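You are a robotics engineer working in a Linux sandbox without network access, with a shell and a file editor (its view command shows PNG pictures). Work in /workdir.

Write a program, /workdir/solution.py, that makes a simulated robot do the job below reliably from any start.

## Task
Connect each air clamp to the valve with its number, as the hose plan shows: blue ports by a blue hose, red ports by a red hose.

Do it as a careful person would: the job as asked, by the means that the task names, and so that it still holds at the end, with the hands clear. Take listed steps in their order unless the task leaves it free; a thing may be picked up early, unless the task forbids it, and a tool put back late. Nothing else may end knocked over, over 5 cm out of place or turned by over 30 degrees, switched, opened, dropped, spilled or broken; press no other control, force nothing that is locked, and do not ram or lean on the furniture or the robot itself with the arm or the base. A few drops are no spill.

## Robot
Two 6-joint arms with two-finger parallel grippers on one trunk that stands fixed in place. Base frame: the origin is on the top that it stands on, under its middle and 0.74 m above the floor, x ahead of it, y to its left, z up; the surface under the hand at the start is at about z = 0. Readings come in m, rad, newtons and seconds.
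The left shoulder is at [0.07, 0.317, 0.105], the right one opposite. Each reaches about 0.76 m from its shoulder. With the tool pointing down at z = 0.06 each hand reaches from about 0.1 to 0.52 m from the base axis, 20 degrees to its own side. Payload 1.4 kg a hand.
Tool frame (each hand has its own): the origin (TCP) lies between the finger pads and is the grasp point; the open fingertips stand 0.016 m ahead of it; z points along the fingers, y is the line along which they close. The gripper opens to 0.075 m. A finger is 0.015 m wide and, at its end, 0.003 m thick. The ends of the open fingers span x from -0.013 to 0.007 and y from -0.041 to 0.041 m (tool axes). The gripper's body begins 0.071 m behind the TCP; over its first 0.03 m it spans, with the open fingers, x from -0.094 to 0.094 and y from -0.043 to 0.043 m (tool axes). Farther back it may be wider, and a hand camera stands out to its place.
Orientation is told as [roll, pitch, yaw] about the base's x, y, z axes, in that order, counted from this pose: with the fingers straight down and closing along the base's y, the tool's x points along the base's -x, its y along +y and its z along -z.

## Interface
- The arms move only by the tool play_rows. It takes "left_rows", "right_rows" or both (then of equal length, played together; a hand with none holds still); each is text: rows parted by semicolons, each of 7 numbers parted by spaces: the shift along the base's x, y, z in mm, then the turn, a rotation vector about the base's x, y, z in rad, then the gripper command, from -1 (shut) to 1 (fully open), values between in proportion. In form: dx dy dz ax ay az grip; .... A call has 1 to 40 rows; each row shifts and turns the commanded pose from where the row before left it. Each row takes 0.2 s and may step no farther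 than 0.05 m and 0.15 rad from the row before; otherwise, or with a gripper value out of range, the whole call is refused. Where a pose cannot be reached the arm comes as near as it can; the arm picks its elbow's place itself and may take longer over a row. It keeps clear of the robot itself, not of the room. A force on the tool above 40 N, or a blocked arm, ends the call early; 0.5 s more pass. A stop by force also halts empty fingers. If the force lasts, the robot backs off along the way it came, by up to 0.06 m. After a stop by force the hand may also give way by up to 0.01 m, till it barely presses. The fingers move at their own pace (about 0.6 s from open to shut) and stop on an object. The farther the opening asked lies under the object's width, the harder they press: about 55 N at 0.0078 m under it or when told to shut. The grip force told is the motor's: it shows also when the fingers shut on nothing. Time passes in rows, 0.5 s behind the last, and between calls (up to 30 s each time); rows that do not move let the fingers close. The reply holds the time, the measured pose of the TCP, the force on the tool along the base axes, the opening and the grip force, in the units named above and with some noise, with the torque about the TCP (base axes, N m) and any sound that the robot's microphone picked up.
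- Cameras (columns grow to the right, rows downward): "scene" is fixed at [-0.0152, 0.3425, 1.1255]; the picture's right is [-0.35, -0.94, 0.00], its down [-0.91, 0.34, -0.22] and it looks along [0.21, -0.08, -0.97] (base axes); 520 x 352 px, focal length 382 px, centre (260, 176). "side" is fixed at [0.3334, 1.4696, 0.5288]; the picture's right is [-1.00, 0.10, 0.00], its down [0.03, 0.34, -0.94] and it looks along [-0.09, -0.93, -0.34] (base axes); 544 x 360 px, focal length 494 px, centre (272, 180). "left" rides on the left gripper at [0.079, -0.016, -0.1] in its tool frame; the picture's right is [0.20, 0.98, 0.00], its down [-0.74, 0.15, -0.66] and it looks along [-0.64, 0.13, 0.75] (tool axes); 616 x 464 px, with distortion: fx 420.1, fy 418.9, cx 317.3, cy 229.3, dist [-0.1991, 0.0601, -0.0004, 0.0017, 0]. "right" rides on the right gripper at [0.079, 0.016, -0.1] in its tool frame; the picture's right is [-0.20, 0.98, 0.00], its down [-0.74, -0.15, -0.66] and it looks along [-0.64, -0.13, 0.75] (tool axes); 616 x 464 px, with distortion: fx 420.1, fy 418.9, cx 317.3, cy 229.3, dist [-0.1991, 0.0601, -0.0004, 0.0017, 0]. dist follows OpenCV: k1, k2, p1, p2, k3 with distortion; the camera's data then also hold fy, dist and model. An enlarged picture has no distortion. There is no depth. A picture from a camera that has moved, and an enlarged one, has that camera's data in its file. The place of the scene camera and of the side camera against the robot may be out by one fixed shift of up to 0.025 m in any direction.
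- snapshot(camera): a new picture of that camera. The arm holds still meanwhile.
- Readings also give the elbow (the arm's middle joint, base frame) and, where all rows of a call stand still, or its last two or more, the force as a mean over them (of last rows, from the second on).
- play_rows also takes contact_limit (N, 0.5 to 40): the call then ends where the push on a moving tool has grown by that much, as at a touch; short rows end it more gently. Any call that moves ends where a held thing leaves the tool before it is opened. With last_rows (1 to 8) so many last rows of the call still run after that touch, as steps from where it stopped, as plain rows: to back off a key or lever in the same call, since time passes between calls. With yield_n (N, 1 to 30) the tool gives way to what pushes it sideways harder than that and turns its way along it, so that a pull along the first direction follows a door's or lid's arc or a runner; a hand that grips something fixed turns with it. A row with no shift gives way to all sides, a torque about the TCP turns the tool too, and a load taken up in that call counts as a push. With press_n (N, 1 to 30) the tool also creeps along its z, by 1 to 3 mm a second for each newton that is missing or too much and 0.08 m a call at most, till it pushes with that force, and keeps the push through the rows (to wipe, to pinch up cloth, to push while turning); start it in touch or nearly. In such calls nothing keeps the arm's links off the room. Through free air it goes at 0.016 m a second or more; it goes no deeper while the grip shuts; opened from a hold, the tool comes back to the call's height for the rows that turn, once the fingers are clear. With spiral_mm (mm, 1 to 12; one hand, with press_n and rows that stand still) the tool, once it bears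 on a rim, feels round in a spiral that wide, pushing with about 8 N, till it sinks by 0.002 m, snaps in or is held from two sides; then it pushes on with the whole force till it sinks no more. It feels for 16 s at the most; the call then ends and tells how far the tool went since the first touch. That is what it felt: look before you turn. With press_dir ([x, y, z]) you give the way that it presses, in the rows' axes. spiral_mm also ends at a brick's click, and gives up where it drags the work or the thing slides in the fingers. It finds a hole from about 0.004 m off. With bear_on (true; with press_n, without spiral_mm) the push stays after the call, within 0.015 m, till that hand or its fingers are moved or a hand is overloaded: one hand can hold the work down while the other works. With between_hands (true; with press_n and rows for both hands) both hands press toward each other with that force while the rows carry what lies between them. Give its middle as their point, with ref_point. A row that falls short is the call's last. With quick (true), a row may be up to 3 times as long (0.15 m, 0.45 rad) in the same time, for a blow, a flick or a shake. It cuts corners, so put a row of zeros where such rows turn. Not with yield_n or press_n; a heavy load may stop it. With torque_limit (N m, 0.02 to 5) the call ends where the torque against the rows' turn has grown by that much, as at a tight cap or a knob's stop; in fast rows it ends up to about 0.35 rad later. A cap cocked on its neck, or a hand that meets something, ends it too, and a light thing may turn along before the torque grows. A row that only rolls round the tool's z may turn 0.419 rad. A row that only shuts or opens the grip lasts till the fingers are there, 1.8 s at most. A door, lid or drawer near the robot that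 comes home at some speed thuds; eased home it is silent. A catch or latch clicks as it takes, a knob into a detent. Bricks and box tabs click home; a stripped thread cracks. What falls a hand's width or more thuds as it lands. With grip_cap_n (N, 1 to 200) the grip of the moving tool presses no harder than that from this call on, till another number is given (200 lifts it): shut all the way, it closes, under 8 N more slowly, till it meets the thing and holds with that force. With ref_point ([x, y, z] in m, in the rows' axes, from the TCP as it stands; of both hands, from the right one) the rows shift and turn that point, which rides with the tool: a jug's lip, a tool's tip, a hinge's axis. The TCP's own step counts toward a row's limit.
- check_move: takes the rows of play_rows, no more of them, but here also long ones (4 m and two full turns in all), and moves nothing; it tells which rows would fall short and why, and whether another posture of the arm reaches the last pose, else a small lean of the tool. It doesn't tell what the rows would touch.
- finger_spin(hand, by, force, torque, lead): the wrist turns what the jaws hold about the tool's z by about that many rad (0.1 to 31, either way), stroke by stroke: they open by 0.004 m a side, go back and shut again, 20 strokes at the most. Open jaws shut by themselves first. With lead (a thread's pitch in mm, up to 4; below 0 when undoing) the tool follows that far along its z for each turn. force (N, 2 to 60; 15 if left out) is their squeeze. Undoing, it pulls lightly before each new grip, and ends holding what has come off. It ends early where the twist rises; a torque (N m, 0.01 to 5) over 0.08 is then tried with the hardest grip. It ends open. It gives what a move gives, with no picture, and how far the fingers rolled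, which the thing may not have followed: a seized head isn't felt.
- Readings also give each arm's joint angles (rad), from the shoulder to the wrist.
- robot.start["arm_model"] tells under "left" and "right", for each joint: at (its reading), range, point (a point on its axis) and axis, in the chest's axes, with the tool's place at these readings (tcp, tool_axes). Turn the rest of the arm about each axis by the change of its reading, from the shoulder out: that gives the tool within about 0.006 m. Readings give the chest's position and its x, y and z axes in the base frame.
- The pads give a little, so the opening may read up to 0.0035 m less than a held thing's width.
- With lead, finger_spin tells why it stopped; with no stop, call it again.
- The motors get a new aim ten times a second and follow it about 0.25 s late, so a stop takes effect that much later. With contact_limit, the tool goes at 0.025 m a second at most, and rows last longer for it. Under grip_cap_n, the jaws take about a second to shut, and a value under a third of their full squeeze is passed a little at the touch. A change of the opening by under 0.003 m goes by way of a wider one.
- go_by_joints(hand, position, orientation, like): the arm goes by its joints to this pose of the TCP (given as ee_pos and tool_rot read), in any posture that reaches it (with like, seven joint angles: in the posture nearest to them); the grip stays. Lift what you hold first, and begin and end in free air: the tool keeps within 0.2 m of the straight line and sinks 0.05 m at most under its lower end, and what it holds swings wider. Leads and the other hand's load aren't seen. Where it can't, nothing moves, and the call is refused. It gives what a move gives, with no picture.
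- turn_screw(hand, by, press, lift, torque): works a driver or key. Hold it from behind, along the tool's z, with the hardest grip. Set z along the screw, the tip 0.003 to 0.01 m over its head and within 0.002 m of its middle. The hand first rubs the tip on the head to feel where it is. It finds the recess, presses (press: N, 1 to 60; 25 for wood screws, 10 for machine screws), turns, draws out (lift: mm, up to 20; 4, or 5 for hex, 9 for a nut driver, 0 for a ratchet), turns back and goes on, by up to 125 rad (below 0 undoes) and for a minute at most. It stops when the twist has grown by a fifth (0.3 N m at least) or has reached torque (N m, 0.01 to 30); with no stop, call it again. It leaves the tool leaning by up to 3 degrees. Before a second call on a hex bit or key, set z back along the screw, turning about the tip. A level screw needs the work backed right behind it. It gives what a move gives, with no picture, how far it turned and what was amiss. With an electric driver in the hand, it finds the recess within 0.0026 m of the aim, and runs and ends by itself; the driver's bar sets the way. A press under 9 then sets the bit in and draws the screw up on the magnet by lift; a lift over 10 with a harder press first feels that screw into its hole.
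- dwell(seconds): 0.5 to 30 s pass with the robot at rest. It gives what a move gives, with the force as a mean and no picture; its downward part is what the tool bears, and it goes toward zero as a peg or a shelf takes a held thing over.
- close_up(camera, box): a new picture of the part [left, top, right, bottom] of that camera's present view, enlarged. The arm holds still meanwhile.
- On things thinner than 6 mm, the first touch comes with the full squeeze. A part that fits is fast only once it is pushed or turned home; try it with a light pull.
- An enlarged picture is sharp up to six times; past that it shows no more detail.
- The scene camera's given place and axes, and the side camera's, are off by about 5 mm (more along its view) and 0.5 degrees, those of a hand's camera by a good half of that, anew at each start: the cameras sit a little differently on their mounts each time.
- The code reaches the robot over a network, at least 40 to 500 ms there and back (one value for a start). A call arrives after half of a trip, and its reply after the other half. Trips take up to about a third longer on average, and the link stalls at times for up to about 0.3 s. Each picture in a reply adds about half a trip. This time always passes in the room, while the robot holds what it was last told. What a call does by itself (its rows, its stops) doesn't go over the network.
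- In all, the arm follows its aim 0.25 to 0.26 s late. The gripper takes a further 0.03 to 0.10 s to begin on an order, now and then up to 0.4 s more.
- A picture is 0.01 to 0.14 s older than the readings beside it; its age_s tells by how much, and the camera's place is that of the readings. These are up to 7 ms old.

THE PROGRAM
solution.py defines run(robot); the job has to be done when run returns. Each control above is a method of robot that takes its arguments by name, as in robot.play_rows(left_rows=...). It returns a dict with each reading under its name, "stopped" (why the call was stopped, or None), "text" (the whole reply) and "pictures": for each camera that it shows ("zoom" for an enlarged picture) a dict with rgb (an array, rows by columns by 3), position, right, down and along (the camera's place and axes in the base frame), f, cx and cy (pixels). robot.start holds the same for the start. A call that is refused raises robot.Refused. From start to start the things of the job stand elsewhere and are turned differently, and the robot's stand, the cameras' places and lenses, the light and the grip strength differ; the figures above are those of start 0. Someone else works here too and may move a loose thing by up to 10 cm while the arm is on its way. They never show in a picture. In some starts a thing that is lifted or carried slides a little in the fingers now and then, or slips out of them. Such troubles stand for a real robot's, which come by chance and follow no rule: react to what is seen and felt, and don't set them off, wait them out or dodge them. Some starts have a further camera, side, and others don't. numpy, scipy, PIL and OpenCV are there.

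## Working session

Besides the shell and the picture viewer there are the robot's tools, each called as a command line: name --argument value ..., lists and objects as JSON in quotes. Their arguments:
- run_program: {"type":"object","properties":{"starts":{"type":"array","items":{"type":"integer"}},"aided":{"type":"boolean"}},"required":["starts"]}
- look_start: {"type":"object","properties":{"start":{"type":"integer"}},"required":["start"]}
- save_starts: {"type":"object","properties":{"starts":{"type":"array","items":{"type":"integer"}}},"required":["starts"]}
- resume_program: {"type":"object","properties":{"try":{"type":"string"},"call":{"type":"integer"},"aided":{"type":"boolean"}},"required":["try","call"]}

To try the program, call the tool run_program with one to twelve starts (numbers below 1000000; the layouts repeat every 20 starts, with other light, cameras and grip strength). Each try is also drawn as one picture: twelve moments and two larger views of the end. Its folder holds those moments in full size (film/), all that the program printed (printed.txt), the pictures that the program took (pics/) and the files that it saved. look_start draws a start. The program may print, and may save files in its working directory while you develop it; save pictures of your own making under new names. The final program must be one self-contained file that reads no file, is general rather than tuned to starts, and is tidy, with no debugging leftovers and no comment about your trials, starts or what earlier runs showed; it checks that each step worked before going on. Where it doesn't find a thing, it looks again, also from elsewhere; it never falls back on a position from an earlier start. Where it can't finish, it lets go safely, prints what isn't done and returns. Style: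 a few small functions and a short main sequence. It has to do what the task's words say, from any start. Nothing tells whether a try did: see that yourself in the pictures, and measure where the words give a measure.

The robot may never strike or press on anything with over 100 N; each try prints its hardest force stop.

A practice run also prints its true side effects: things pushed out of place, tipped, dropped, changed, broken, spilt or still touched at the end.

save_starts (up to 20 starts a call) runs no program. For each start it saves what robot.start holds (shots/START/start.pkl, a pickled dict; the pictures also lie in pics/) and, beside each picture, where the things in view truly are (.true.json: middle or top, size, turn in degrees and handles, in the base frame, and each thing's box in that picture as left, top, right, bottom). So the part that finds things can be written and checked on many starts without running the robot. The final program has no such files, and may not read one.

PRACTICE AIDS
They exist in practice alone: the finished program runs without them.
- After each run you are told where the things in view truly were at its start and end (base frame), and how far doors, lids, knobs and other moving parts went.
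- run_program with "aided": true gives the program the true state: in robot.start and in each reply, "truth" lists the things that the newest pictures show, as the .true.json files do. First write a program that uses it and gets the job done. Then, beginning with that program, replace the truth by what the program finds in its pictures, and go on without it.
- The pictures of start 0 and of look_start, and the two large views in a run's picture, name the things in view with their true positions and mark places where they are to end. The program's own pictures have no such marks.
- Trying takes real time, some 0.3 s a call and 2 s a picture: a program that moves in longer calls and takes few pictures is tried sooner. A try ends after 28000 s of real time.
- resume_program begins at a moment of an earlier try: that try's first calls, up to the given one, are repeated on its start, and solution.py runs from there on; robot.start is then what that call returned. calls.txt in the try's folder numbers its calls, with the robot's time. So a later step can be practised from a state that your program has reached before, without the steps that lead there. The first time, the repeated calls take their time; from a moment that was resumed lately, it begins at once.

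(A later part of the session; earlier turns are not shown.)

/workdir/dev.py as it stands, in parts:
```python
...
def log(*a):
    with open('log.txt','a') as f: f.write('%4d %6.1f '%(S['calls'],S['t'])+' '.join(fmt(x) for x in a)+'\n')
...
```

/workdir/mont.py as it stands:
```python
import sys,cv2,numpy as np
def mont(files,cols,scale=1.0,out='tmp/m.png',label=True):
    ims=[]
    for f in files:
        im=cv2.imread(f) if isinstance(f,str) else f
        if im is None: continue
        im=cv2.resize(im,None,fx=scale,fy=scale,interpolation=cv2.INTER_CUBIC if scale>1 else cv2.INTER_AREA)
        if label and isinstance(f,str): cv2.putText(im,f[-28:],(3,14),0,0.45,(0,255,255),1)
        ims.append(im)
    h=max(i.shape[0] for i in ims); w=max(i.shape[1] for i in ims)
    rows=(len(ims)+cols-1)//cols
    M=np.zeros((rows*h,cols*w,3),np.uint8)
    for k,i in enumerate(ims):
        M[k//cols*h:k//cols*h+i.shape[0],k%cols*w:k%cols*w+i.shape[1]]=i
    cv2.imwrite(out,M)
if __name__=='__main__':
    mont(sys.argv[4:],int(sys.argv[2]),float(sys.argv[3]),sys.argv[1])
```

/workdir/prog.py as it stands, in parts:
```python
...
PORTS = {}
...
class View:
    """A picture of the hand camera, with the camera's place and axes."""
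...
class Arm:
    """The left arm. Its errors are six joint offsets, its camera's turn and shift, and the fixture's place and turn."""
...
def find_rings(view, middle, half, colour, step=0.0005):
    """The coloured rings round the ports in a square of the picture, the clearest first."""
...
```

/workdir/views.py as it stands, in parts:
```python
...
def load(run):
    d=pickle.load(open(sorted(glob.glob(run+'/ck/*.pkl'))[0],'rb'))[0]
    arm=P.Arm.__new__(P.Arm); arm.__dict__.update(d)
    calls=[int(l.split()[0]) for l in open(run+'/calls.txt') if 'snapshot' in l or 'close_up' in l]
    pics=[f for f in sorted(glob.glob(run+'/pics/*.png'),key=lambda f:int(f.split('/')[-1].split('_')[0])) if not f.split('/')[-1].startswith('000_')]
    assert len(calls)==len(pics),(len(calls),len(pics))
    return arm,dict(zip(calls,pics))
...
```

run_program --starts '[210,211,212,213,214,215,216,217,218,219,222,226]'

```text
start 210: the program ran to its end; ended at 1195 s after 751 calls; force stops 0; side effects: none; picture: runs/041_start210/film.png
truly, at the start (base frame, m): blue clamp hose middle [0.147, 0.605, 0.003]; blue hose plug middle [0.142, 0.49, 0.007], turned -173.0 degrees; blue hose plug middle [0.182, 0.495, 0.007], turned -173.0 degrees; red clamp hose middle [0.286, 0.599, 0.003]; red hose plug middle [0.262, 0.487, 0.007], turned 178.0 degrees; red hose plug middle [0.302, 0.486, 0.007], turned 178.0 degrees; blue clamp hose middle [0.358, 0.643, 0.003]; blue hose plug middle [0.38, 0.53, 0.007], turned -159.0 degrees; blue hose plug middle [0.417, 0.544, 0.007], turned -159.0 degrees; red clamp hose middle [0.546, 0.615, 0.003]; red hose plug middle [0.545, 0.501, 0.007], turned -170.0 degrees; red hose plug middle [0.584, 0.507, 0.007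], turned -170.0 degrees; blue clamp hose middle [0.175, -0.141, 0.003]; blue hose plug middle [0.177, -0.027, 0.007], turned -11.0 degrees; blue hose plug middle [0.216, -0.034, 0.007], turned -11.0 degrees; red clamp hose middle [0.338, -0.105, 0.003]
truly, at the end (base frame, m): blue clamp hose middle [0.394, 0.352, 0.077]; blue hose plug middle [0.467, 0.282, 0.055], turned -15.0 degrees; blue hose plug middle [0.265, 0.377, 0.055], turned 100.0 degrees; red clamp hose middle [0.459, 0.425, 0.101]; red hose plug middle [0.499, 0.346, 0.055], turned 7.0 degrees; red hose plug middle [0.365, 0.41, 0.055], turned 95.0 degrees; blue clamp hose middle [0.439, 0.408, 0.127]; blue hose plug middle [0.466, 0.346, 0.055], turned 6.0 degrees; blue hose plug middle [0.365, 0.377, 0.055], turned 81.0 degrees; red clamp hose middle [0.405, 0.387, 0.11]; red hose plug middle [0.265, 0.41, 0.055], turned 124.0 degrees; red hose plug middle [0.499, 0.282, 0.055], turned 91.0 degrees; blue clamp hose middle [0.399, 0.163, 0.095]; blue hose plug middle [0.467, 0.218, 0.055], turned 80.0 degrees; blue hose plug middle [0.265, 0.123, 0.055], turned -56.0 degrees; red clamp hose middle [0.459, 0.157, 0.078]
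valve 1, blue port: the plug does not sit well between the fingers
valve 4, blue port: the plug does not sit well between the fingers
All eight hoses are connected.

start 211: the program ran to its end; ended at 1163 s after 755 calls; force stops 1, the hardest at 42 N; side effects: none; picture: runs/041_start211/film.png
truly, at the start (base frame, m): blue clamp hose middle [0.139, 0.59, 0.003]; blue hose plug middle [0.174, 0.481, 0.007], turned -152.0 degrees; blue hose plug middle [0.21, 0.499, 0.007], turned -152.0 degrees; red clamp hose middle [0.304, 0.649, 0.003]; red hose plug middle [0.286, 0.536, 0.007], turned -179.0 degrees; red hose plug middle [0.326, 0.536, 0.007], turned -179.0 degrees; blue clamp hose middle [0.369, 0.631, 0.003]; blue hose plug middle [0.373, 0.516, 0.007], turned -167.0 degrees; blue hose plug middle [0.412, 0.525, 0.007], turned -167.0 degrees; red clamp hose middle [0.516, 0.628, 0.003]; red hose plug middle [0.516, 0.513, 0.007], turned -170.0 degrees; red hose plug middle [0.555, 0.52, 0.007], turned -170.0 degrees; blue clamp hose middle [0.145, -0.051, 0.003]; blue hose plug middle [0.089, 0.049, 0.007], turned 19.0 degrees; blue hose plug middle [0.126, 0.062, 0.007], turned 19.0 degrees; red clamp hose middle [0.256, -0.102, 0.003]
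truly, at the end (base frame, m): blue clamp hose middle [0.397, 0.349, 0.079]; blue hose plug middle [0.466, 0.282, 0.055], turned 7.0 degrees; blue hose plug middle [0.265, 0.377, 0.055], turned 100.0 degrees; red clamp hose middle [0.462, 0.421, 0.097]; red hose plug middle [0.499, 0.346, 0.055], turned 5.0 degrees; red hose plug middle [0.365, 0.41, 0.055], turned 94.0 degrees; blue clamp hose middle [0.451, 0.41, 0.101]; blue hose plug middle [0.466, 0.346, 0.055], turned 13.0 degrees; blue hose plug middle [0.365, 0.377, 0.055], turned 83.0 degrees; red clamp hose middle [0.369, 0.329, 0.099]; red hose plug middle [0.499, 0.282, 0.055], turned -31.0 degrees; red hose plug middle [0.265, 0.41, 0.055], turned 128.0 degrees; blue clamp hose middle [0.395, 0.144, 0.103]; blue hose plug middle [0.466, 0.218, 0.055], turned 49.0 degrees; blue hose plug middle [0.265, 0.123, 0.055], turned -54.0 degrees; red clamp hose middle [0.464, 0.077, 0.097]
valve 4, blue port: the plug does not sit well between the fingers
valve 4, blue port: the plug did not click in
All eight hoses are connected.

start 212: the program ran to its end; ended at 1400 s after 946 calls; force stops 1, the hardest at 43 N; side effects: none; picture: runs/041_start212/film.png
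truly, at the start (base frame, m): blue clamp hose middle [0.159, 0.475, 0.003]; blue hose plug middle [0.114, 0.37, 0.007], turned 167.0 degrees; blue hose plug middle [0.153, 0.361, 0.007], turned 167.0 degrees; red clamp hose middle [0.299, 0.642, 0.003]; red hose plug middle [0.28, 0.529, 0.007], turned -180.0 degrees; red hose plug middle [0.32, 0.529, 0.007], turned -180.0 degrees; blue clamp hose middle [0.443, 0.626, 0.003]; blue hose plug middle [0.384, 0.526, 0.007], turned 160.0 degrees; blue hose plug middle [0.422, 0.514, 0.007], turned 162.0 degrees; red clamp hose middle [0.46, 0.655, 0.005]; red hose plug middle [0.486, 0.538, 0.007], turned -160.0 degrees; red hose plug middle [0.527, 0.568, 0.007], turned -159.0 degrees; blue clamp hose middle [0.26, -0.112, 0.003]; blue hose plug middle [0.183, -0.026, 0.007], turned 33.0 degrees; blue hose plug middle [0.218, -0.008, 0.007], turned 29.0 degrees; red clamp hose middle [0.325, -0.132, 0.005]
truly, at the end (base frame, m): blue clamp hose middle [0.401, 0.333, 0.091]; blue hose plug middle [0.467, 0.282, 0.055], turned -17.0 degrees; blue hose plug middle [0.265, 0.377, 0.055], turned 73.0 degrees; red clamp hose middle [0.47, 0.402, 0.066]; red hose plug middle [0.499, 0.346, 0.055], turned 6.0 degrees; red hose plug middle [0.365, 0.41, 0.055], turned 91.0 degrees; blue clamp hose middle [0.461, 0.331, 0.077]; blue hose plug middle [0.466, 0.346, 0.055], turned 34.0 degrees; blue hose plug middle [0.365, 0.377, 0.055], turned 86.0 degrees; red clamp hose middle [0.382, 0.342, 0.121]; red hose plug middle [0.499, 0.283, 0.058], turned -32.0 degrees; red hose plug middle [0.265, 0.41, 0.055], turned 108.0 degrees; blue clamp hose middle [0.399, 0.155, 0.102]; blue hose plug middle [0.466, 0.218, 0.055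], turned 81.0 degrees; blue hose plug middle [0.265, 0.123, 0.056], turned -41.0 degrees; red clamp hose middle [0.44, 0.074, 0.084]
clamp 1, blue port: the fingers did not close on the plug
valve 2, blue port: the arm was stopped on its way
valve 2, blue port: the arm was stopped on its way
valve 2, blue port: the arm was stopped on its way
valve 2, blue port: the arm was stopped on its way
clamp 3, blue port: the plug does not sit well between the fingers
All eight hoses are connected.

start 213: the program ran to its end; ended at 27 s after 16 calls; force stops 0; side effects: none; picture: runs/041_start213/film.png
truly, at the start (base frame, m): blue clamp hose middle [0.229, 0.565, 0.003]; blue hose plug middle [0.157, 0.476, 0.007], turned 151.0 degrees; blue hose plug middle [0.192, 0.457, 0.007], turned 151.0 degrees; red clamp hose middle [0.319, 0.631, 0.003]; red hose plug middle [0.3, 0.518, 0.007], turned -179.0 degrees; red hose plug middle [0.34, 0.518, 0.007], turned -179.0 degrees; blue clamp hose middle [0.44, 0.64, 0.003]; blue hose plug middle [0.387, 0.538, 0.007], turned 163.0 degrees; blue hose plug middle [0.425, 0.526, 0.007], turned 163.0 degrees; red clamp hose middle [0.553, 0.629, 0.003]; red hose plug middle [0.52, 0.519, 0.007], turned 174.0 degrees; red hose plug middle [0.56, 0.514, 0.007], turned 174.0 degrees; blue clamp hose middle [0.138, -0.047, 0.003]; blue hose plug middle [0.131, 0.067, 0.007], turned -7.0 degrees; blue hose plug middle [0.171, 0.062, 0.007], turned -7.0 degrees; red clamp hose middle [0.346, -0.12, 0.003]
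truly, at the end (base frame, m): blue clamp hose middle [0.229, 0.565, 0.003]; blue hose plug middle [0.157, 0.476, 0.007], turned 151.0 degrees; blue hose plug middle [0.192, 0.457, 0.007], turned 151.0 degrees; red clamp hose middle [0.319, 0.631, 0.003]; red hose plug middle [0.3, 0.518, 0.007], turned -179.0 degrees; red hose plug middle [0.34, 0.518, 0.007], turned -179.0 degrees; blue clamp hose middle [0.44, 0.64, 0.003]; blue hose plug middle [0.387, 0.538, 0.007], turned 163.0 degrees; blue hose plug middle [0.425, 0.526, 0.007], turned 163.0 degrees; red clamp hose middle [0.553, 0.629, 0.003]; red hose plug middle [0.52, 0.519, 0.007], turned 174.0 degrees; red hose plug middle [0.56, 0.514, 0.007], turned 174.0 degrees; blue clamp hose middle [0.138, -0.047, 0.003]; blue hose plug middle [0.131, 0.067, 0.007], turned -7.0 degrees; blue hose plug middle [0.171, 0.062, 0.007], turned -7.0 degrees; red clamp hose middle [0.346, -0.12, 0.003]
Gave up: the fixture was not found
Not connected: clamp 1 red, valve 1 red, clamp 1 blue, valve 1 blue, clamp 2 red, valve 2 red, clamp 2 blue, valve 2 blue, clamp 4 red, valve 4 red, clamp 4 blue, valve 4 blue, clamp 3 red, valve 3 red, clamp 3 blue, valve 3 blue

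start 214: the program ran to its end; ended at 1199 s after 763 calls; force stops 1, the hardest at 43 N; side effects: none; picture: runs/041_start214/film.png
truly, at the start (base frame, m): blue clamp hose middle [0.091, 0.548, 0.003]; blue hose plug middle [0.103, 0.434, 0.007], turned -164.0 degrees; blue hose plug middle [0.141, 0.445, 0.007], turned -164.0 degrees; red clamp hose middle [0.341, 0.636, 0.003]; red hose plug middle [0.31, 0.526, 0.007], turned 175.0 degrees; red hose plug middle [0.35, 0.522, 0.007], turned 175.0 degrees; blue clamp hose middle [0.444, 0.649, 0.003]; blue hose plug middle [0.394, 0.539, 0.007], turned 162.0 degrees; blue hose plug middle [0.436, 0.542, 0.007], turned 161.0 degrees; red clamp hose middle [0.511, 0.61, 0.003]; red hose plug middle [0.506, 0.496, 0.007], turned -178.0 degrees; red hose plug middle [0.545, 0.501, 0.007], turned -170.0 degrees; blue clamp hose middle [0.06, -0.058, 0.003]; blue hose plug middle [0.107, 0.046, 0.007], turned -34.0 degrees; blue hose plug middle [0.14, 0.023, 0.007], turned -34.0 degrees; red clamp hose middle [0.283, -0.13, 0.003]
truly, at the end (base frame, m): blue clamp hose middle [0.368, 0.306, 0.071]; blue hose plug middle [0.466, 0.283, 0.055], turned -30.0 degrees; blue hose plug middle [0.265, 0.377, 0.055], turned 101.0 degrees; red clamp hose middle [0.457, 0.416, 0.069]; red hose plug middle [0.499, 0.346, 0.055], turned 6.0 degrees; red hose plug middle [0.365, 0.41, 0.055], turned 95.0 degrees; blue clamp hose middle [0.456, 0.397, 0.084]; blue hose plug middle [0.467, 0.346, 0.055], turned -25.0 degrees; blue hose plug middle [0.365, 0.377, 0.055], turned 85.0 degrees; red clamp hose middle [0.372, 0.324, 0.08]; red hose plug middle [0.499, 0.282, 0.055], turned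 -20.0 degrees; red hose plug middle [0.265, 0.41, 0.055], turned 128.0 degrees; blue clamp hose middle [0.396, 0.14, 0.107]; blue hose plug middle [0.466, 0.218, 0.055], turned 76.0 degrees; blue hose plug middle [0.265, 0.123, 0.055], turned -60.0 degrees; red clamp hose middle [0.457, 0.077, 0.075]
valve 3, red port: the plug does not sit well between the fingers
All eight hoses are connected.

start 215: the program ran to its end; ended at 1030 s after 647 calls; force stops 0; side effects: none; picture: runs/041_start215/film.png
truly, at the start (base frame, m): blue clamp hose middle [0.247, 0.643, 0.003]; blue hose plug middle [0.196, 0.541, 0.007], turned 164.0 degrees; blue hose plug middle [0.235, 0.529, 0.007], turned 164.0 degrees; red clamp hose middle [0.324, 0.629, 0.003]; red hose plug middle [0.307, 0.516, 0.007], turned -179.0 degrees; red hose plug middle [0.347, 0.517, 0.007], turned -179.0 degrees; blue clamp hose middle [0.39, 0.609, 0.003]; blue hose plug middle [0.388, 0.494, 0.007], turned -171.0 degrees; blue hose plug middle [0.427, 0.501, 0.007], turned -171.0 degrees; red clamp hose middle [0.469, 0.634, 0.003]; red hose plug middle [0.497, 0.523, 0.007], turned -156.0 degrees; red hose plug middle [0.533, 0.539, 0.007], turned -156.0 degrees; blue clamp hose middle [0.191, -0.051, 0.003]; blue hose plug middle [0.123, 0.041, 0.007], turned 26.0 degrees; blue hose plug middle [0.159, 0.059, 0.007], turned 26.0 degrees; red clamp hose middle [0.402, -0.139, 0.004]
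truly, at the end (base frame, m): blue clamp hose middle [0.399, 0.345, 0.1]; blue hose plug middle [0.467, 0.282, 0.055], turned -19.0 degrees; blue hose plug middle [0.265, 0.377, 0.055], turned 96.0 degrees; red clamp hose middle [0.467, 0.416, 0.081]; red hose plug middle [0.499, 0.346, 0.055], turned 6.0 degrees; red hose plug middle [0.365, 0.41, 0.055], turned 96.0 degrees; blue clamp hose middle [0.428, 0.306, 0.075]; blue hose plug middle [0.466, 0.346, 0.055], turned 24.0 degrees; blue hose plug middle [0.365, 0.377, 0.056], turned 32.0 degrees; red clamp hose middle [0.391, 0.361, 0.109]; red hose plug middle [0.499, 0.282, 0.055], turned -20.0 degrees; red hose plug middle [0.265, 0.41, 0.055], turned 126.0 degrees; blue clamp hose middle [0.391, 0.132, 0.114]; blue hose plug middle [0.466, 0.218, 0.055], turned 75.0 degrees; blue hose plug middle [0.265, 0.123, 0.055], turned -56.0 degrees; red clamp hose middle [0.442, 0.08, 0.117]
All eight hoses are connected.

start 216: the program ran to its end; ended at 2104 s after 1048 calls; force stops 1, the hardest at 48 N; side effects: none; picture: runs/041_start216/film.png
truly, at the start (base frame, m): blue clamp hose middle [0.23, 0.63, 0.004]; blue hose plug middle [0.175, 0.531, 0.007], turned 158.0 degrees; blue hose plug middle [0.215, 0.515, 0.007], turned 165.0 degrees; red clamp hose middle [0.263, 0.629, 0.005]; red hose plug middle [0.285, 0.519, 0.007], turned -160.0 degrees; red hose plug middle [0.328, 0.531, 0.007], turned -153.0 degrees; blue clamp hose middle [0.396, 0.655, 0.003]; blue hose plug middle [0.391, 0.541, 0.007], turned -172.0 degrees; blue hose plug middle [0.431, 0.546, 0.007], turned -172.0 degrees; red clamp hose middle [0.494, 0.619, 0.003]; red hose plug middle [0.507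, 0.505, 0.007], turned -163.0 degrees; red hose plug middle [0.546, 0.516, 0.007], turned -163.0 degrees; blue clamp hose middle [0.128, 0.023, 0.003]; blue hose plug middle [0.098, 0.133, 0.007], turned 5.0 degrees; blue hose plug middle [0.138, 0.137, 0.007], turned 5.0 degrees; red clamp hose middle [0.285, -0.155, 0.003]
truly, at the end (base frame, m): blue clamp hose middle [0.355, 0.444, 0.048]; blue hose plug middle [0.465, 0.524, 0.007], turned 129.0 degrees; blue hose plug middle [0.265, 0.377, 0.055], turned -138.0 degrees; red clamp hose middle [0.41, 0.424, 0.051]; red hose plug middle [0.499, 0.346, 0.055], turned 6.0 degrees; red hose plug middle [0.365, 0.41, 0.055], turned 112.0 degrees; blue clamp hose middle [0.336, 0.475, 0.037]; blue hose plug middle [0.365, 0.377, 0.058], turned 91.0 degrees; blue hose plug middle [0.442, 0.56, 0.008], turned 59.0 degrees; red clamp hose middle [0.384, 0.332, 0.086]; red hose plug middle [0.499, 0.282, 0.055], turned -50.0 degrees; red hose plug middle [0.265, 0.41, 0.055], turned 109.0 degrees; blue clamp hose middle [0.128, 0.023, 0.003]; blue hose plug middle [0.098, 0.133, 0.007], turned 5.0 degrees; blue hose plug middle [0.138, 0.137, 0.007], turned 5.0 degrees; red clamp hose middle [0.285, -0.155, 0.003]
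clamp 2, blue port: the fingers did not close on the plug
valve 2, blue port: its plug could not be picked up
valve 2, blue port: its plug could not be picked up
valve 1, blue port: the plug does not sit well between the fingers
valve 1, blue port: the plug does not sit well between the fingers
valve 1, blue port: its plug does not sit well between the fingers
valve 2, blue port: its plug does not sit well between the fingers
Not connected: valve 2 blue, clamp 4 red, valve 4 red, clamp 4 blue, valve 4 blue, clamp 3 red, valve 3 red, clamp 3 blue, valve 3 blue

start 217: the program ran to its end; ended at 1035 s after 675 calls; force stops 1, the hardest at 40 N; side effects: none; picture: runs/041_start217/film.png
truly, at the start (base frame, m): blue clamp hose middle [0.188, 0.616, 0.003]; blue hose plug middle [0.201, 0.502, 0.007], turned -163.0 degrees; blue hose plug middle [0.24, 0.514, 0.007], turned -163.0 degrees; red clamp hose middle [0.335, 0.649, 0.003]; red hose plug middle [0.303, 0.539, 0.007], turned 174.0 degrees; red hose plug middle [0.342, 0.535, 0.007], turned 174.0 degrees; blue clamp hose middle [0.444, 0.604, 0.003]; blue hose plug middle [0.391, 0.503, 0.007], turned 162.0 degrees; blue hose plug middle [0.429, 0.49, 0.007], turned 162.0 degrees; red clamp hose middle [0.548, 0.618, 0.003]; red hose plug middle [0.504, 0.512, 0.007], turned 167.0 degrees; red hose plug middle [0.543, 0.503, 0.007], turned 167.0 degrees; blue clamp hose middle [0.137, -0.03, 0.003]; blue hose plug middle [0.128, 0.084, 0.007], turned -6.0 degrees; blue hose plug middle [0.168, 0.08, 0.007], turned -6.0 degrees; red clamp hose middle [0.28, -0.105, 0.003]
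truly, at the end (base frame, m): blue clamp hose middle [0.398, 0.331, 0.077]; blue hose plug middle [0.467, 0.282, 0.055], turned -18.0 degrees; blue hose plug middle [0.265, 0.377, 0.055], turned 99.0 degrees; red clamp hose middle [0.476, 0.365, 0.085]; red hose plug middle [0.5, 0.346, 0.055], turned 8.0 degrees; red hose plug middle [0.365, 0.41, 0.055], turned 95.0 degrees; blue clamp hose middle [0.466, 0.374, 0.081]; blue hose plug middle [0.465, 0.346, 0.055], turned 5.0 degrees; blue hose plug middle [0.365, 0.377, 0.055], turned 86.0 degrees; red clamp hose middle [0.39, 0.341, 0.082]; red hose plug middle [0.499, 0.282, 0.055], turned -22.0 degrees; red hose plug middle [0.266, 0.41, 0.055], turned 102.0 degrees; blue clamp hose middle [0.389, 0.141, 0.112]; blue hose plug middle [0.466, 0.218, 0.055], turned 79.0 degrees; blue hose plug middle [0.265, 0.123, 0.055], turned -52.0 degrees; red clamp hose middle [0.458, 0.111, 0.103]
All eight hoses are connected.

start 218: the program ran to its end; ended at 1221 s after 731 calls; force stops 2, the hardest at 44 N; side effects: none; picture: runs/041_start218/film.png
truly, at the start (base frame, m): blue clamp hose middle [0.23, 0.606, 0.003]; blue hose plug middle [0.178, 0.504, 0.007], turned 163.0 degrees; blue hose plug middle [0.216, 0.492, 0.007], turned 163.0 degrees; red clamp hose middle [0.332, 0.628, 0.003]; red hose plug middle [0.304, 0.517, 0.007], turned 176.0 degrees; red hose plug middle [0.344, 0.514, 0.007], turned 176.0 degrees; blue clamp hose middle [0.41, 0.637, 0.003]; blue hose plug middle [0.394, 0.524, 0.007], turned -178.0 degrees; blue hose plug middle [0.434, 0.525, 0.007], turned -178.0 degrees; red clamp hose middle [0.562, 0.639, 0.003]; red hose plug middle [0.512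, 0.536, 0.007], turned 164.0 degrees; red hose plug middle [0.551, 0.525, 0.007], turned 164.0 degrees; blue clamp hose middle [0.166, -0.025, 0.003]; blue hose plug middle [0.11, 0.075, 0.007], turned 19.0 degrees; blue hose plug middle [0.148, 0.088, 0.007], turned 19.0 degrees; red clamp hose middle [0.29, -0.146, 0.003]
truly, at the end (base frame, m): blue clamp hose middle [0.388, 0.308, 0.08]; blue hose plug middle [0.467, 0.282, 0.055], turned 11.0 degrees; blue hose plug middle [0.265, 0.377, 0.055], turned 100.0 degrees; red clamp hose middle [0.458, 0.419, 0.085]; red hose plug middle [0.499, 0.346, 0.056], turned 6.0 degrees; red hose plug middle [0.365, 0.41, 0.055], turned 90.0 degrees; blue clamp hose middle [0.447, 0.412, 0.089]; blue hose plug middle [0.466, 0.346, 0.055], turned 13.0 degrees; blue hose plug middle [0.365, 0.377, 0.055], turned 87.0 degrees; red clamp hose middle [0.384, 0.331, 0.068]; red hose plug middle [0.499, 0.282, 0.055], turned -51.0 degrees; red hose plug middle [0.265, 0.41, 0.055], turned 113.0 degrees; blue clamp hose middle [0.389, 0.143, 0.108]; blue hose plug middle [0.467, 0.218, 0.055], turned 94.0 degrees; blue hose plug middle [0.265, 0.123, 0.055], turned -56.0 degrees; red clamp hose middle [0.459, 0.076, 0.084]
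All eight hoses are connected.

start 219: the program ran to its end; ended at 1096 s after 638 calls; force stops 0; side effects: none; picture: runs/041_start219/film.png
truly, at the start (base frame, m): blue clamp hose middle [0.126, 0.586, 0.003]; blue hose plug middle [0.126, 0.471, 0.007], turned -170.0 degrees; blue hose plug middle [0.166, 0.479, 0.007], turned -170.0 degrees; red clamp hose middle [0.294, 0.601, 0.003]; red hose plug middle [0.301, 0.486, 0.007], turned -167.0 degrees; red hose plug middle [0.34, 0.495, 0.007], turned -167.0 degrees; blue clamp hose middle [0.412, 0.628, 0.003]; blue hose plug middle [0.388, 0.516, 0.007], turned 178.0 degrees; blue hose plug middle [0.428, 0.515, 0.007], turned 178.0 degrees; red clamp hose middle [0.558, 0.609, 0.003]; red hose plug middle [0.545, 0.495, 0.007], turned -177.0 degrees; red hose plug middle [0.585, 0.498, 0.007], turned -177.0 degrees; blue clamp hose middle [0.204, -0.064, 0.003]; red clamp hose middle [0.318, -0.1, 0.004]; red hose plug middle [0.295, 0.01, 0.007], turned 0.0 degrees; blue clamp hose middle [0.346, -0.143, 0.004]
truly, at the end (base frame, m): blue clamp hose middle [0.392, 0.372, 0.106]; blue hose plug middle [0.465, 0.282, 0.055], turned -15.0 degrees; blue hose plug middle [0.265, 0.378, 0.055], turned 101.0 degrees; red clamp hose middle [0.46, 0.425, 0.089]; red hose plug middle [0.499, 0.346, 0.055], turned 8.0 degrees; red hose plug middle [0.365, 0.41, 0.055], turned 95.0 degrees; blue clamp hose middle [0.434, 0.405, 0.113]; blue hose plug middle [0.466, 0.346, 0.055], turned 7.0 degrees; blue hose plug middle [0.365, 0.377, 0.055], turned 87.0 degrees; red clamp hose middle [0.406, 0.377, 0.11]; red hose plug middle [0.265, 0.41, 0.055], turned 104.0 degrees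; red hose plug middle [0.499, 0.282, 0.055], turned 68.0 degrees; blue clamp hose middle [0.395, 0.162, 0.075]; blue hose plug middle [0.467, 0.218, 0.055], turned 79.0 degrees; blue hose plug middle [0.265, 0.123, 0.055], turned -55.0 degrees; red clamp hose middle [0.457, 0.072, 0.069]
All eight hoses are connected.

start 222: the program ran to its end; ended at 1399 s after 881 calls; force stops 0; side effects: none; picture: runs/041_start222/film.png
truly, at the start (base frame, m): blue clamp hose middle [0.127, 0.608, 0.003]; blue hose plug middle [0.154, 0.497, 0.007], turned -156.0 degrees; blue hose plug middle [0.191, 0.513, 0.007], turned -156.0 degrees; red clamp hose middle [0.264, 0.616, 0.003]; red hose plug middle [0.3, 0.507, 0.007], turned -151.0 degrees; red hose plug middle [0.336, 0.527, 0.007], turned -151.0 degrees; blue clamp hose middle [0.41, 0.63, 0.003]; blue hose plug middle [0.389, 0.517, 0.007], turned 179.0 degrees; blue hose plug middle [0.429, 0.517, 0.007], turned 179.0 degrees; red clamp hose middle [0.497, 0.646, 0.003]; red hose plug middle [0.499, 0.531, 0.007], turned -169.0 degrees; red hose plug middle [0.538, 0.539, 0.007], turned -169.0 degrees; blue clamp hose middle [0.084, -0.015, 0.003]; blue hose plug middle [0.129, 0.09, 0.007], turned -34.0 degrees; blue hose plug middle [0.163, 0.068, 0.007], turned -34.0 degrees; red clamp hose middle [0.245, -0.1, 0.003]
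truly, at the end (base frame, m): blue clamp hose middle [0.398, 0.35, 0.081]; blue hose plug middle [0.466, 0.282, 0.055], turned -18.0 degrees; blue hose plug middle [0.265, 0.377, 0.055], turned 101.0 degrees; red clamp hose middle [0.462, 0.424, 0.106]; red hose plug middle [0.499, 0.346, 0.055], turned 7.0 degrees; red hose plug middle [0.365, 0.41, 0.055], turned 95.0 degrees; blue clamp hose middle [0.444, 0.418, 0.104]; blue hose plug middle [0.466, 0.346, 0.055], turned 6.0 degrees; blue hose plug middle [0.365, 0.377, 0.055], turned 85.0 degrees; red clamp hose middle [0.366, 0.324, 0.096]; red hose plug middle [0.498, 0.282, 0.055], turned -27.0 degrees; red hose plug middle [0.265, 0.41, 0.055], turned 126.0 degrees; blue clamp hose middle [0.4, 0.162, 0.1]; blue hose plug middle [0.467, 0.218, 0.055], turned 78.0 degrees; blue hose plug middle [0.265, 0.123, 0.056], turned -72.0 degrees; red clamp hose middle [0.387, 0.123, 0.087]
clamp 4, red port: the plug did not click in
All eight hoses are connected.

start 226: the program ran to its end; ended at 1983 s after 1059 calls; force stops 6, the hardest at 45 N; side effects: none; picture: runs/041_start226/film.png
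truly, at the start (base frame, m): blue clamp hose middle [0.288, 0.632, 0.005]; blue hose plug middle [0.214, 0.543, 0.007], turned 152.0 degrees; blue hose plug middle [0.248, 0.526, 0.007], turned 150.0 degrees; red clamp hose middle [0.316, 0.621, 0.005]; red hose plug middle [0.313, 0.509, 0.007], turned -175.0 degrees; red hose plug middle [0.336, 0.508, 0.007], turned -176.0 degrees; blue clamp hose middle [0.389, 0.624, 0.003]; blue hose plug middle [0.377, 0.51, 0.007], turned -176.0 degrees; blue hose plug middle [0.417, 0.513, 0.007], turned -176.0 degrees; red clamp hose middle [0.577, 0.616, 0.003]; red hose plug middle [0.523, 0.516, 0.007], turned 162.0 degrees; red hose plug middle [0.561, 0.503, 0.007], turned 162.0 degrees; blue clamp hose middle [0.194, -0.108, 0.003]; red clamp hose middle [0.36, -0.131, 0.004]; red hose plug middle [0.298, -0.032, 0.007], turned 22.0 degrees; blue clamp hose middle [0.41, -0.144, 0.005]
truly, at the end (base frame, m): blue clamp hose middle [0.388, 0.337, 0.081]; blue hose plug middle [0.467, 0.282, 0.056], turned 162.0 degrees; blue hose plug middle [0.265, 0.377, 0.055], turned -172.0 degrees; red clamp hose middle [0.462, 0.426, 0.093]; red hose plug middle [0.499, 0.346, 0.055], turned 6.0 degrees; red hose plug middle [0.365, 0.41, 0.055], turned 93.0 degrees; blue clamp hose middle [0.446, 0.327, 0.097]; blue hose plug middle [0.466, 0.346, 0.056], turned 6.0 degrees; blue hose plug middle [0.365, 0.377, 0.056], turned 4.0 degrees; red clamp hose middle [0.376, 0.336, 0.079]; red hose plug middle [0.499, 0.282, 0.056], turned -112.0 degrees; red hose plug middle [0.265, 0.41, 0.055], turned 100.0 degrees; blue clamp hose middle [0.389, 0.094, 0.076]; blue hose plug middle [0.466, 0.154, 0.056], turned 42.0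 degrees; blue hose plug middle [0.365, 0.123, 0.058], turned 25.0 degrees; red clamp hose middle [0.399, 0.097, 0.088]
clamp 1, blue port: the plug did not click in
clamp 3, blue port: its plug could not be picked up
Not connected: valve 3 blue
```

```bash
cd /workdir; python3 sm.py 041
```

```text
041_start210 1194.9s  c1r@12:.p= v1r@36:...p= c1b@68:.p= v1b@102:...p[well between the fingers]=...pr= c2r@171:.p= v2r@199:...Pm= c2b@250:.pm= v2b@288:...p= c4r@331:.pr= v4r@367:...prmm= c4b@441:.pr= v4b@485:...pr[well between the fingers]=...pr= c3r@584:.pr= v3r@628:...p= c3b@667:.pr= v3b@706:...p=
041_start211 1162.8s  c1r@12:.p= v1r@45:...p= c1b@82:.p= v1b@114:...p= c2r@153:.p= v2r@186:...P= c2b@219:.p== v2b@253:...p= c4r@286:.pr= v4r@325:....pr= c4b@368:.prm= v4b@422:...p[well between the fingers]=...p===m[did not click in]=<POP527><STOP537>m= c3r@576:.pr= v3r@616:...P= c3b@654:.p= v3b@683:...pr=
041_start212 1399.7s  c1r@12:.p= v1r@41:...p= c1b@68:.pr[close on the plug]=.p= v1b@133:...prm= c2r@196:.p= v2r@223:...P=!3 c2b@254:.p= v2b@278:.....P[down beside the plug]...T[close on the hose]...P[down beside the plug][stopped on its way]=...P[down beside the plug]......T[close on the hose].....[stopped on its way][stopped on its way][stopped on its way][stopped on its way]=...P[down beside the plug]...T[close on the hose]...P[close on the plug]...T...p= c4r@532:.pr= v4r@576:...pr= c4b@626:.p[down beside the plug]....T.pr= v4b@704:...pr= c3r@753:.pr= v3r@798:...P= c3b@827:.pr[well between the fingers]=.p= v3b@888:...p<STOP915>==
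041_start213 26.3s 
041_start214 1199.1s  c1r@12:.pr= v1r@51:....p= c1b@91:.pr= v1b@133:....pr= c2r@185:.p= v2r@220:...p= c2b@247:.p= v2b@274:....p= c4r@316:.pr= v4r@355:...pr= c4b@400:.pr<STOP451>m= v4b@467:...T...P[close on the plug]...T.....P= c3r@561:.pr= v3r@609:...P<STOP641>m[well between the fingers]=....p= c3b@688:.p= v3b@713:...P=
041_start215 1029.7s  c1r@18:.p= v1r@50:...p= c1b@85:.p= v1b@114:...p= c2r@155:.pm= v2r@198:...P= c2b@227:.p= v2b@256:...p= c4r@287:.pr= v4r@330:...p= c4b@365:.pr= v4b@406:...T...pr= c3r@471:.prmm= v3r@540:...p= c3b@569:.p= v3b@599:...p=
041_start216 2103.0s  c1r@12:.pm= v1r@54:...pm= c1b@100:.pr= v1b@136:...P= c2r@178:.p= v2r@206:...p= c2b@237:..pr[close on the plug]=..p= v2b@305:......T[stopped on its way]......T<STOP351>[stopped on its way]......T[close on the hose]......T[close on the hose]......T[close on the hose]......T[not be picked up]=......T<POP459>......T......T[close on the hose]......T......T......T[close on the hose][not be picked up] v1b@579:......T...Prr[well between the fingers]=...p[close on the plug]....T......T...pr[well between the fingers]=....prrr[well between the fingers]=...p<thud>= v2b@861:=......T<STOP885>[stopped on its way]......T[stopped on its way]......T<POP937>......T......T[close on the hose]....prrr[well between the fingers]
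041_start217 1034.4s  c1r@16:.p= v1r@47:...p= c1b@80:.pr= v1b@122:...p= c2r@160:.pr= v2r@203:...p= c2b@234:.p= v2b@262:...p= c4r@291:.pr= v4r@332:...p= c4b@372:.pr= v4b@412:...P= c3r@446:.<STOP452>[stopped on its way]<STOP458><POP461>....[is out of reach].pr= v4b@537:.....p= v3r@571:...p= c3b@599:.p= v3b@624:...p=
041_start218 1219.9s  c1r@12:.p= v1r@42:...p= c1b@76:.pr= v1b@121:...p= c2r@156:.pr= v2r@213:...p= c2b@245:.p= v2b@274:...p<STOP307>mmmm<STOP362>m= c4r@387:.pr= v4r@429:...pr= c4b@473:.prm= v4b@524:...P= c3r@560:.prm= v3r@617:...P= c3b@648:.p= v3b@677:...p=
041_start219 1095.1s  c1r@12:.p= v1r@37:...p= c1b@71:.pr= v1b@107:...pr= c2r@148:.pr= v2r@188:...Pm= c2b@234:.p= v2b@258:......T[close on the hose]...p= c4r@309:.pr= v4r@346:...pr= c4b@387:.p= v4b@419:...P= c3r@448:.[is out of reach]....T.pr= v3r@526:...p= c3b@561:.p= v3b@590:...p=
041_start222 1398.2s  c1r@16:.p= v1r@45:...p= c1b@75:.pr= v1b@112:...p= c2r@148:.p= v2r@184:...p= c2b@215:.pm== v2b@259:...p= c4r@293:.p= v4r@322:...p= c4b@357:.pr= v4b@402:...pmmmm= c3r@486:.pr<POP515>= c4r@546:.....[not where it was].....T.....prmmmmmm[did not click in]=...pr= v3r@755:...p= c3b@793:.p= v3b@823:...pr=!4
041_start226 1981.4s  c1r@12:.pmmmm= v1r@97:...p= c1b@127:.p[down beside the plug]....T.p===m[did not click in]=<POP244><STOP255>mmmmm= v1b@329:......T...pr= c2r@397:.pr= v2r@436:...p= c2b@472:.pr= v2b@511:...pr= c4r@566:.pr= v4r@601:...p= c4b@639:.p= v4b@673:...pr= c3r@718:.[is out of reach]....T..p= v3r@780:...p= c3b@815:........T......T<STOP864><STOP867><STOP870>[stopped on its way].....P[down beside the plug]...........T[close on the hose].....P[close on the plug].......T<STOP984>[stopped on its way][not be picked up]=..pm<STOP1037>m=
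```

```bash
cd /workdir; cut -c1-200 runs/041_start213/log.txt | head -30; ls runs/041_start213/pics; python3 mont.py tmp/m.png 4 0.7 $(ls runs/041_start213/pics/*left*.png | head -8)
```

```text
   1    4.8    . 20 p [220.7 195.  190.7] h195 b-20 F [0.3, -0.4, 1.6] M [0.03, 0.01, 0.02] w74.7 g0   
   3    7.6    . 6 p [166.5 148.5 190.4] h165 b-21 F [0.2, -0.7, 0.8] M [0.0, 0.01, 0.02] w74.7 g0   
   5   11.2    . 10 p [260.1 264.4 190.3] h224 b-20 F [0.7, 0.0, -1.1] M [0.01, 0.0, -0.02] w74.7 g0   
   7   15.0    . 10 p [293.6 254.6 221.7] h165 b-19 F [-1.1, -0.4, -1.6] M [-0.01, 0.0, 0.03] w74.7 g0   
   9   18.5    . 9 p [134.4 106.5 256.5] h150 b-20 F [0.8, -0.4, 1.4] M [0.03, 0.03, 0.03] w74.7 g0   
  11   23.3    . 14 p [240.6 333.5 188.4] h240 b-29 F [1.1, -0.7, 1.8] M [-0.01, 0.0, -0.05] w74.7 g0   
  13   25.3    . 1 p [240.5 333.5 188.3] h240 b-29 F [0.9, 0.2, 1.4] M [-0.01, -0.01, 0.04] w74.7 g0   
  14   26.3    . 2 p [241.5 333.5 235.9] h240 b-34 F [0.1, 0.0, -1.1] M [0.02, -0.03, -0.01] w74.7 g0   
000_left.json
000_left.png
000_right.json
000_right.png
000_scene.json
000_scene.png
000_side.json
000_side.png
002_left.json
002_left.png
005_left.json
005_left.png
007_left.json
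007_left.png
010_left.json
010_left.png
012_left.json
012_left.png
015_left.json
015_left.png
018_zoom.json
018_zoom.png
019_zoom.json
019_zoom.png
```

View /workdir/tmp/m.png

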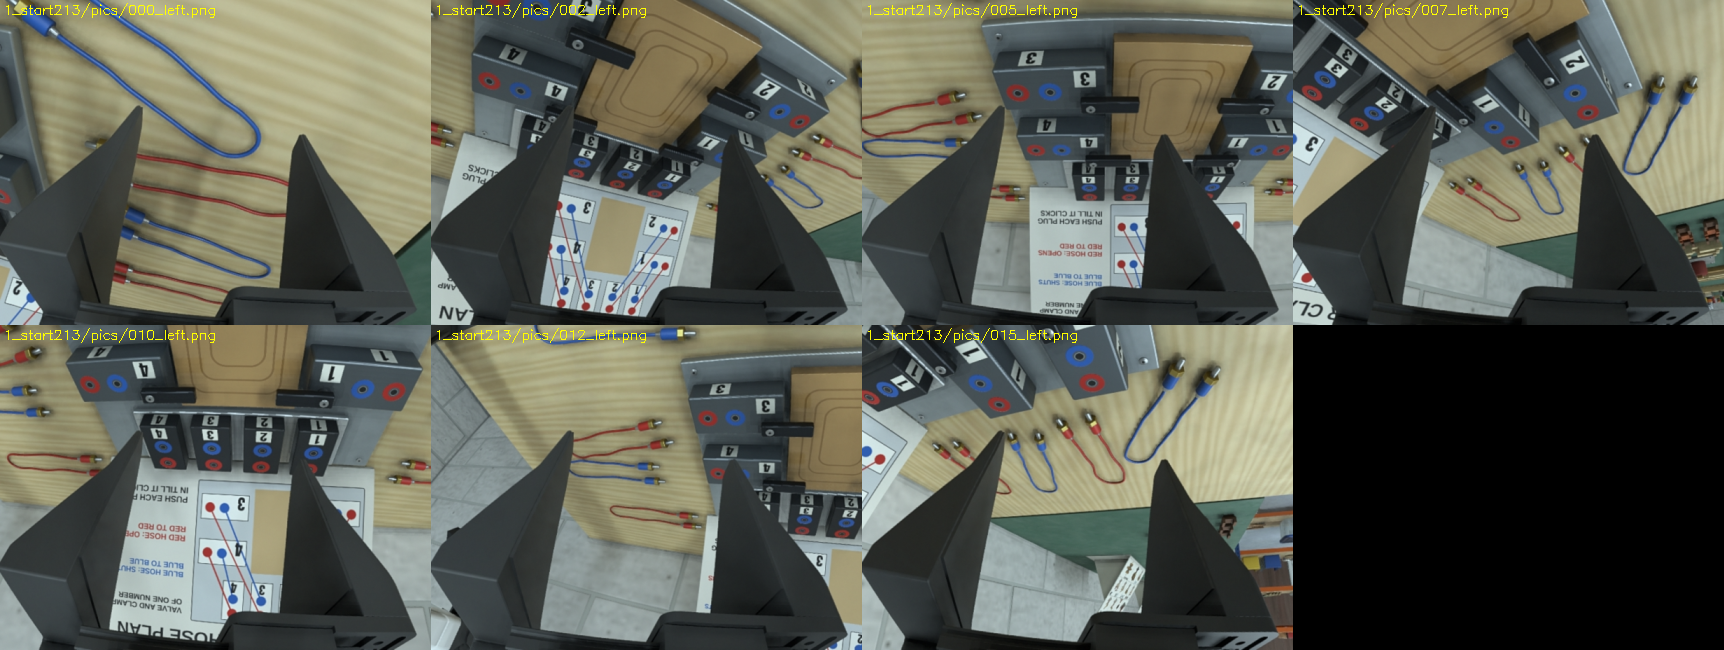

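```bash
cd /workdir; cat > t37.py <<'E'
import sys,glob,json,pickle,cv2,numpy as np
import prog as P, dev
np.set_printoptions(suppress=True,precision=2,linewidth=200)
class R: pass
def mk(run):
    r=R(); s=int(run.split('start')[1]); r.start=pickle.load(open('shots/%d/start.pkl'%(s%20),'rb')); arm=P.Arm(r); return arm
def view(arm,f,gain=1):
    c=json.load(open(f[:-4]+'.json')); rgb=cv2.imread(f)[:,:,::-1].astype(np.float32)
    return P.View(dict(c,rgb=cv2.GaussianBlur((rgb*gain).astype(np.float32),(0,0),0.4)),np.array(c['position']),np.stack([c[k] for k in('right','down','along')],1))
ports={k:v+[0.355,0.25,0] for k,v in P.PORTS.items()}
for run in sorted(glob.glob('runs/041*')):
    fs=sorted(glob.glob(run+'/pics/*left.png'))
    im=cv2.imread(fs[0])[:,:,::-1].astype(float); grey=im[330:440,20:150].mean((0,1))
    gain=grey[1]/grey*[1.06,1,0.92]
    L=[l for l in open(run+'/log.txt') if ' gain ' in l]
    for g in (1,gain):
        v=view(None,fs[1],g); sc=[s for col in('blue','red') for p,s in P.find_rings(v,np.array([0.355,0.25,0.044]),0.22,col)]
        print(run[-3:],np.sort(sc)[::-1][:16], gain if g is not 1 else L[0][12:40] if L else '')
E
python3 t37.py 2>/dev/null
```

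```text
210 [0.93 0.93 0.88 0.83 0.82 0.74 0.71 0.7  0.7  0.61 0.59 0.55 0.42 0.39 0.38 0.37] gain [1.02 1.   0.98] [35.9 
210 [0.93 0.92 0.87 0.84 0.83 0.73 0.72 0.71 0.7  0.62 0.61 0.56 0.42 0.39 0.39 0.37] [1.03 1.   0.98]
211 [0.93 0.92 0.87 0.83 0.82 0.74 0.73 0.7  0.68 0.62 0.59 0.55 0.44 0.41 0.36 0.36] gain [1.01 1.   0.98] [37.6 
211 [0.93 0.92 0.86 0.85 0.84 0.77 0.72 0.69 0.67 0.66 0.62 0.58 0.45 0.42 0.37 0.36] [1.03 1.   0.95]
212 [0.95 0.93 0.88 0.84 0.8  0.77 0.7  0.67 0.6  0.59 0.52 0.41 0.37 0.37 0.35 0.35] gain [1.02 1.   0.95] [34.5 
212 [0.94 0.93 0.87 0.84 0.8  0.76 0.7  0.66 0.6  0.59 0.52 0.41 0.37 0.37 0.36 0.35] [1.01 1.   0.99]
213 [0.89 0.74 0.7  0.67 0.55 0.45 0.42 0.42 0.41 0.34 0.34 0.34 0.33 0.33 0.32 0.31] 
213 [0.86 0.74 0.71 0.7  0.6  0.43 0.41 0.39 0.39 0.38 0.37 0.36 0.36 0.36 0.34 0.34] [1.16 1.   0.92]
214 [0.93 0.91 0.84 0.83 0.78 0.77 0.72 0.7  0.63 0.62 0.53 0.47 0.42 0.38 0.35 0.34] gain [1.04 1.   0.98] [38.2 
214 [0.93 0.9  0.85 0.83 0.78 0.76 0.71 0.69 0.64 0.64 0.54 0.49 0.42 0.39 0.36 0.34] [1.03 1.   0.99]
215 [0.92 0.88 0.79 0.78 0.72 0.64 0.58 0.52 0.47 0.47 0.43 0.4  0.4  0.39 0.36 0.36] gain [1.   1.   0.98] [40.6 
215 [0.92 0.88 0.8  0.78 0.73 0.63 0.58 0.52 0.48 0.48 0.43 0.41 0.4  0.39 0.37 0.36] [1.01 1.   0.98]
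216 [0.92 0.9  0.82 0.77 0.66 0.62 0.57 0.52 0.51 0.45 0.41 0.36 0.35 0.33 0.33 0.33] gain [0.99 1.   1.02] [37.5 
216 [0.92 0.9  0.81 0.77 0.66 0.62 0.57 0.52 0.51 0.44 0.41 0.36 0.35 0.33 0.33 0.33] [1.   1.   1.02]
217 [0.91 0.84 0.75 0.67 0.55 0.49 0.48 0.48 0.44 0.43 0.41 0.39 0.36 0.35 0.35 0.32] gain [1.05 1.   0.99] [35.6 
217 [0.91 0.85 0.75 0.66 0.56 0.49 0.48 0.47 0.45 0.43 0.4  0.39 0.36 0.35 0.35 0.32] [1.02 1.   1.04]
218 [0.93 0.9  0.84 0.78 0.69 0.68 0.64 0.6  0.57 0.56 0.5  0.48 0.43 0.38 0.37 0.36] gain [1. 1. 1.] [37.  34.9 3
218 [0.94 0.91 0.82 0.76 0.72 0.7  0.65 0.62 0.55 0.54 0.49 0.46 0.42 0.37 0.36 0.35] [0.98 1.   1.06]
219 [0.91 0.91 0.85 0.85 0.65 0.64 0.62 0.6  0.6  0.56 0.5  0.47 0.37 0.36 0.35 0.35] gain [0.92 1.   1.06] [40.2 
219 [0.92 0.92 0.82 0.81 0.67 0.66 0.62 0.58 0.55 0.51 0.51 0.46 0.36 0.35 0.34 0.34] [0.93 1.   1.06]
222 [0.86 0.84 0.74 0.71 0.5  0.46 0.45 0.44 0.42 0.42 0.41 0.41 0.36 0.36 0.35 0.35] gain [0.95 1.   1.1 ] [35.8 
222 [0.86 0.85 0.72 0.7  0.5  0.46 0.45 0.44 0.42 0.41 0.4  0.4  0.35 0.35 0.34 0.33] [0.98 1.   1.05]
226 [0.91 0.9  0.82 0.8  0.79 0.65 0.63 0.6  0.53 0.52 0.47 0.41 0.4  0.36 0.34 0.33] gain [0.99 1.   0.98] [37.5 
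226 [0.91 0.9  0.82 0.8  0.79 0.65 0.63 0.6  0.52 0.52 0.47 0.41 0.4  0.36 0.34 0.33] [0.99 1.   0.99]
```

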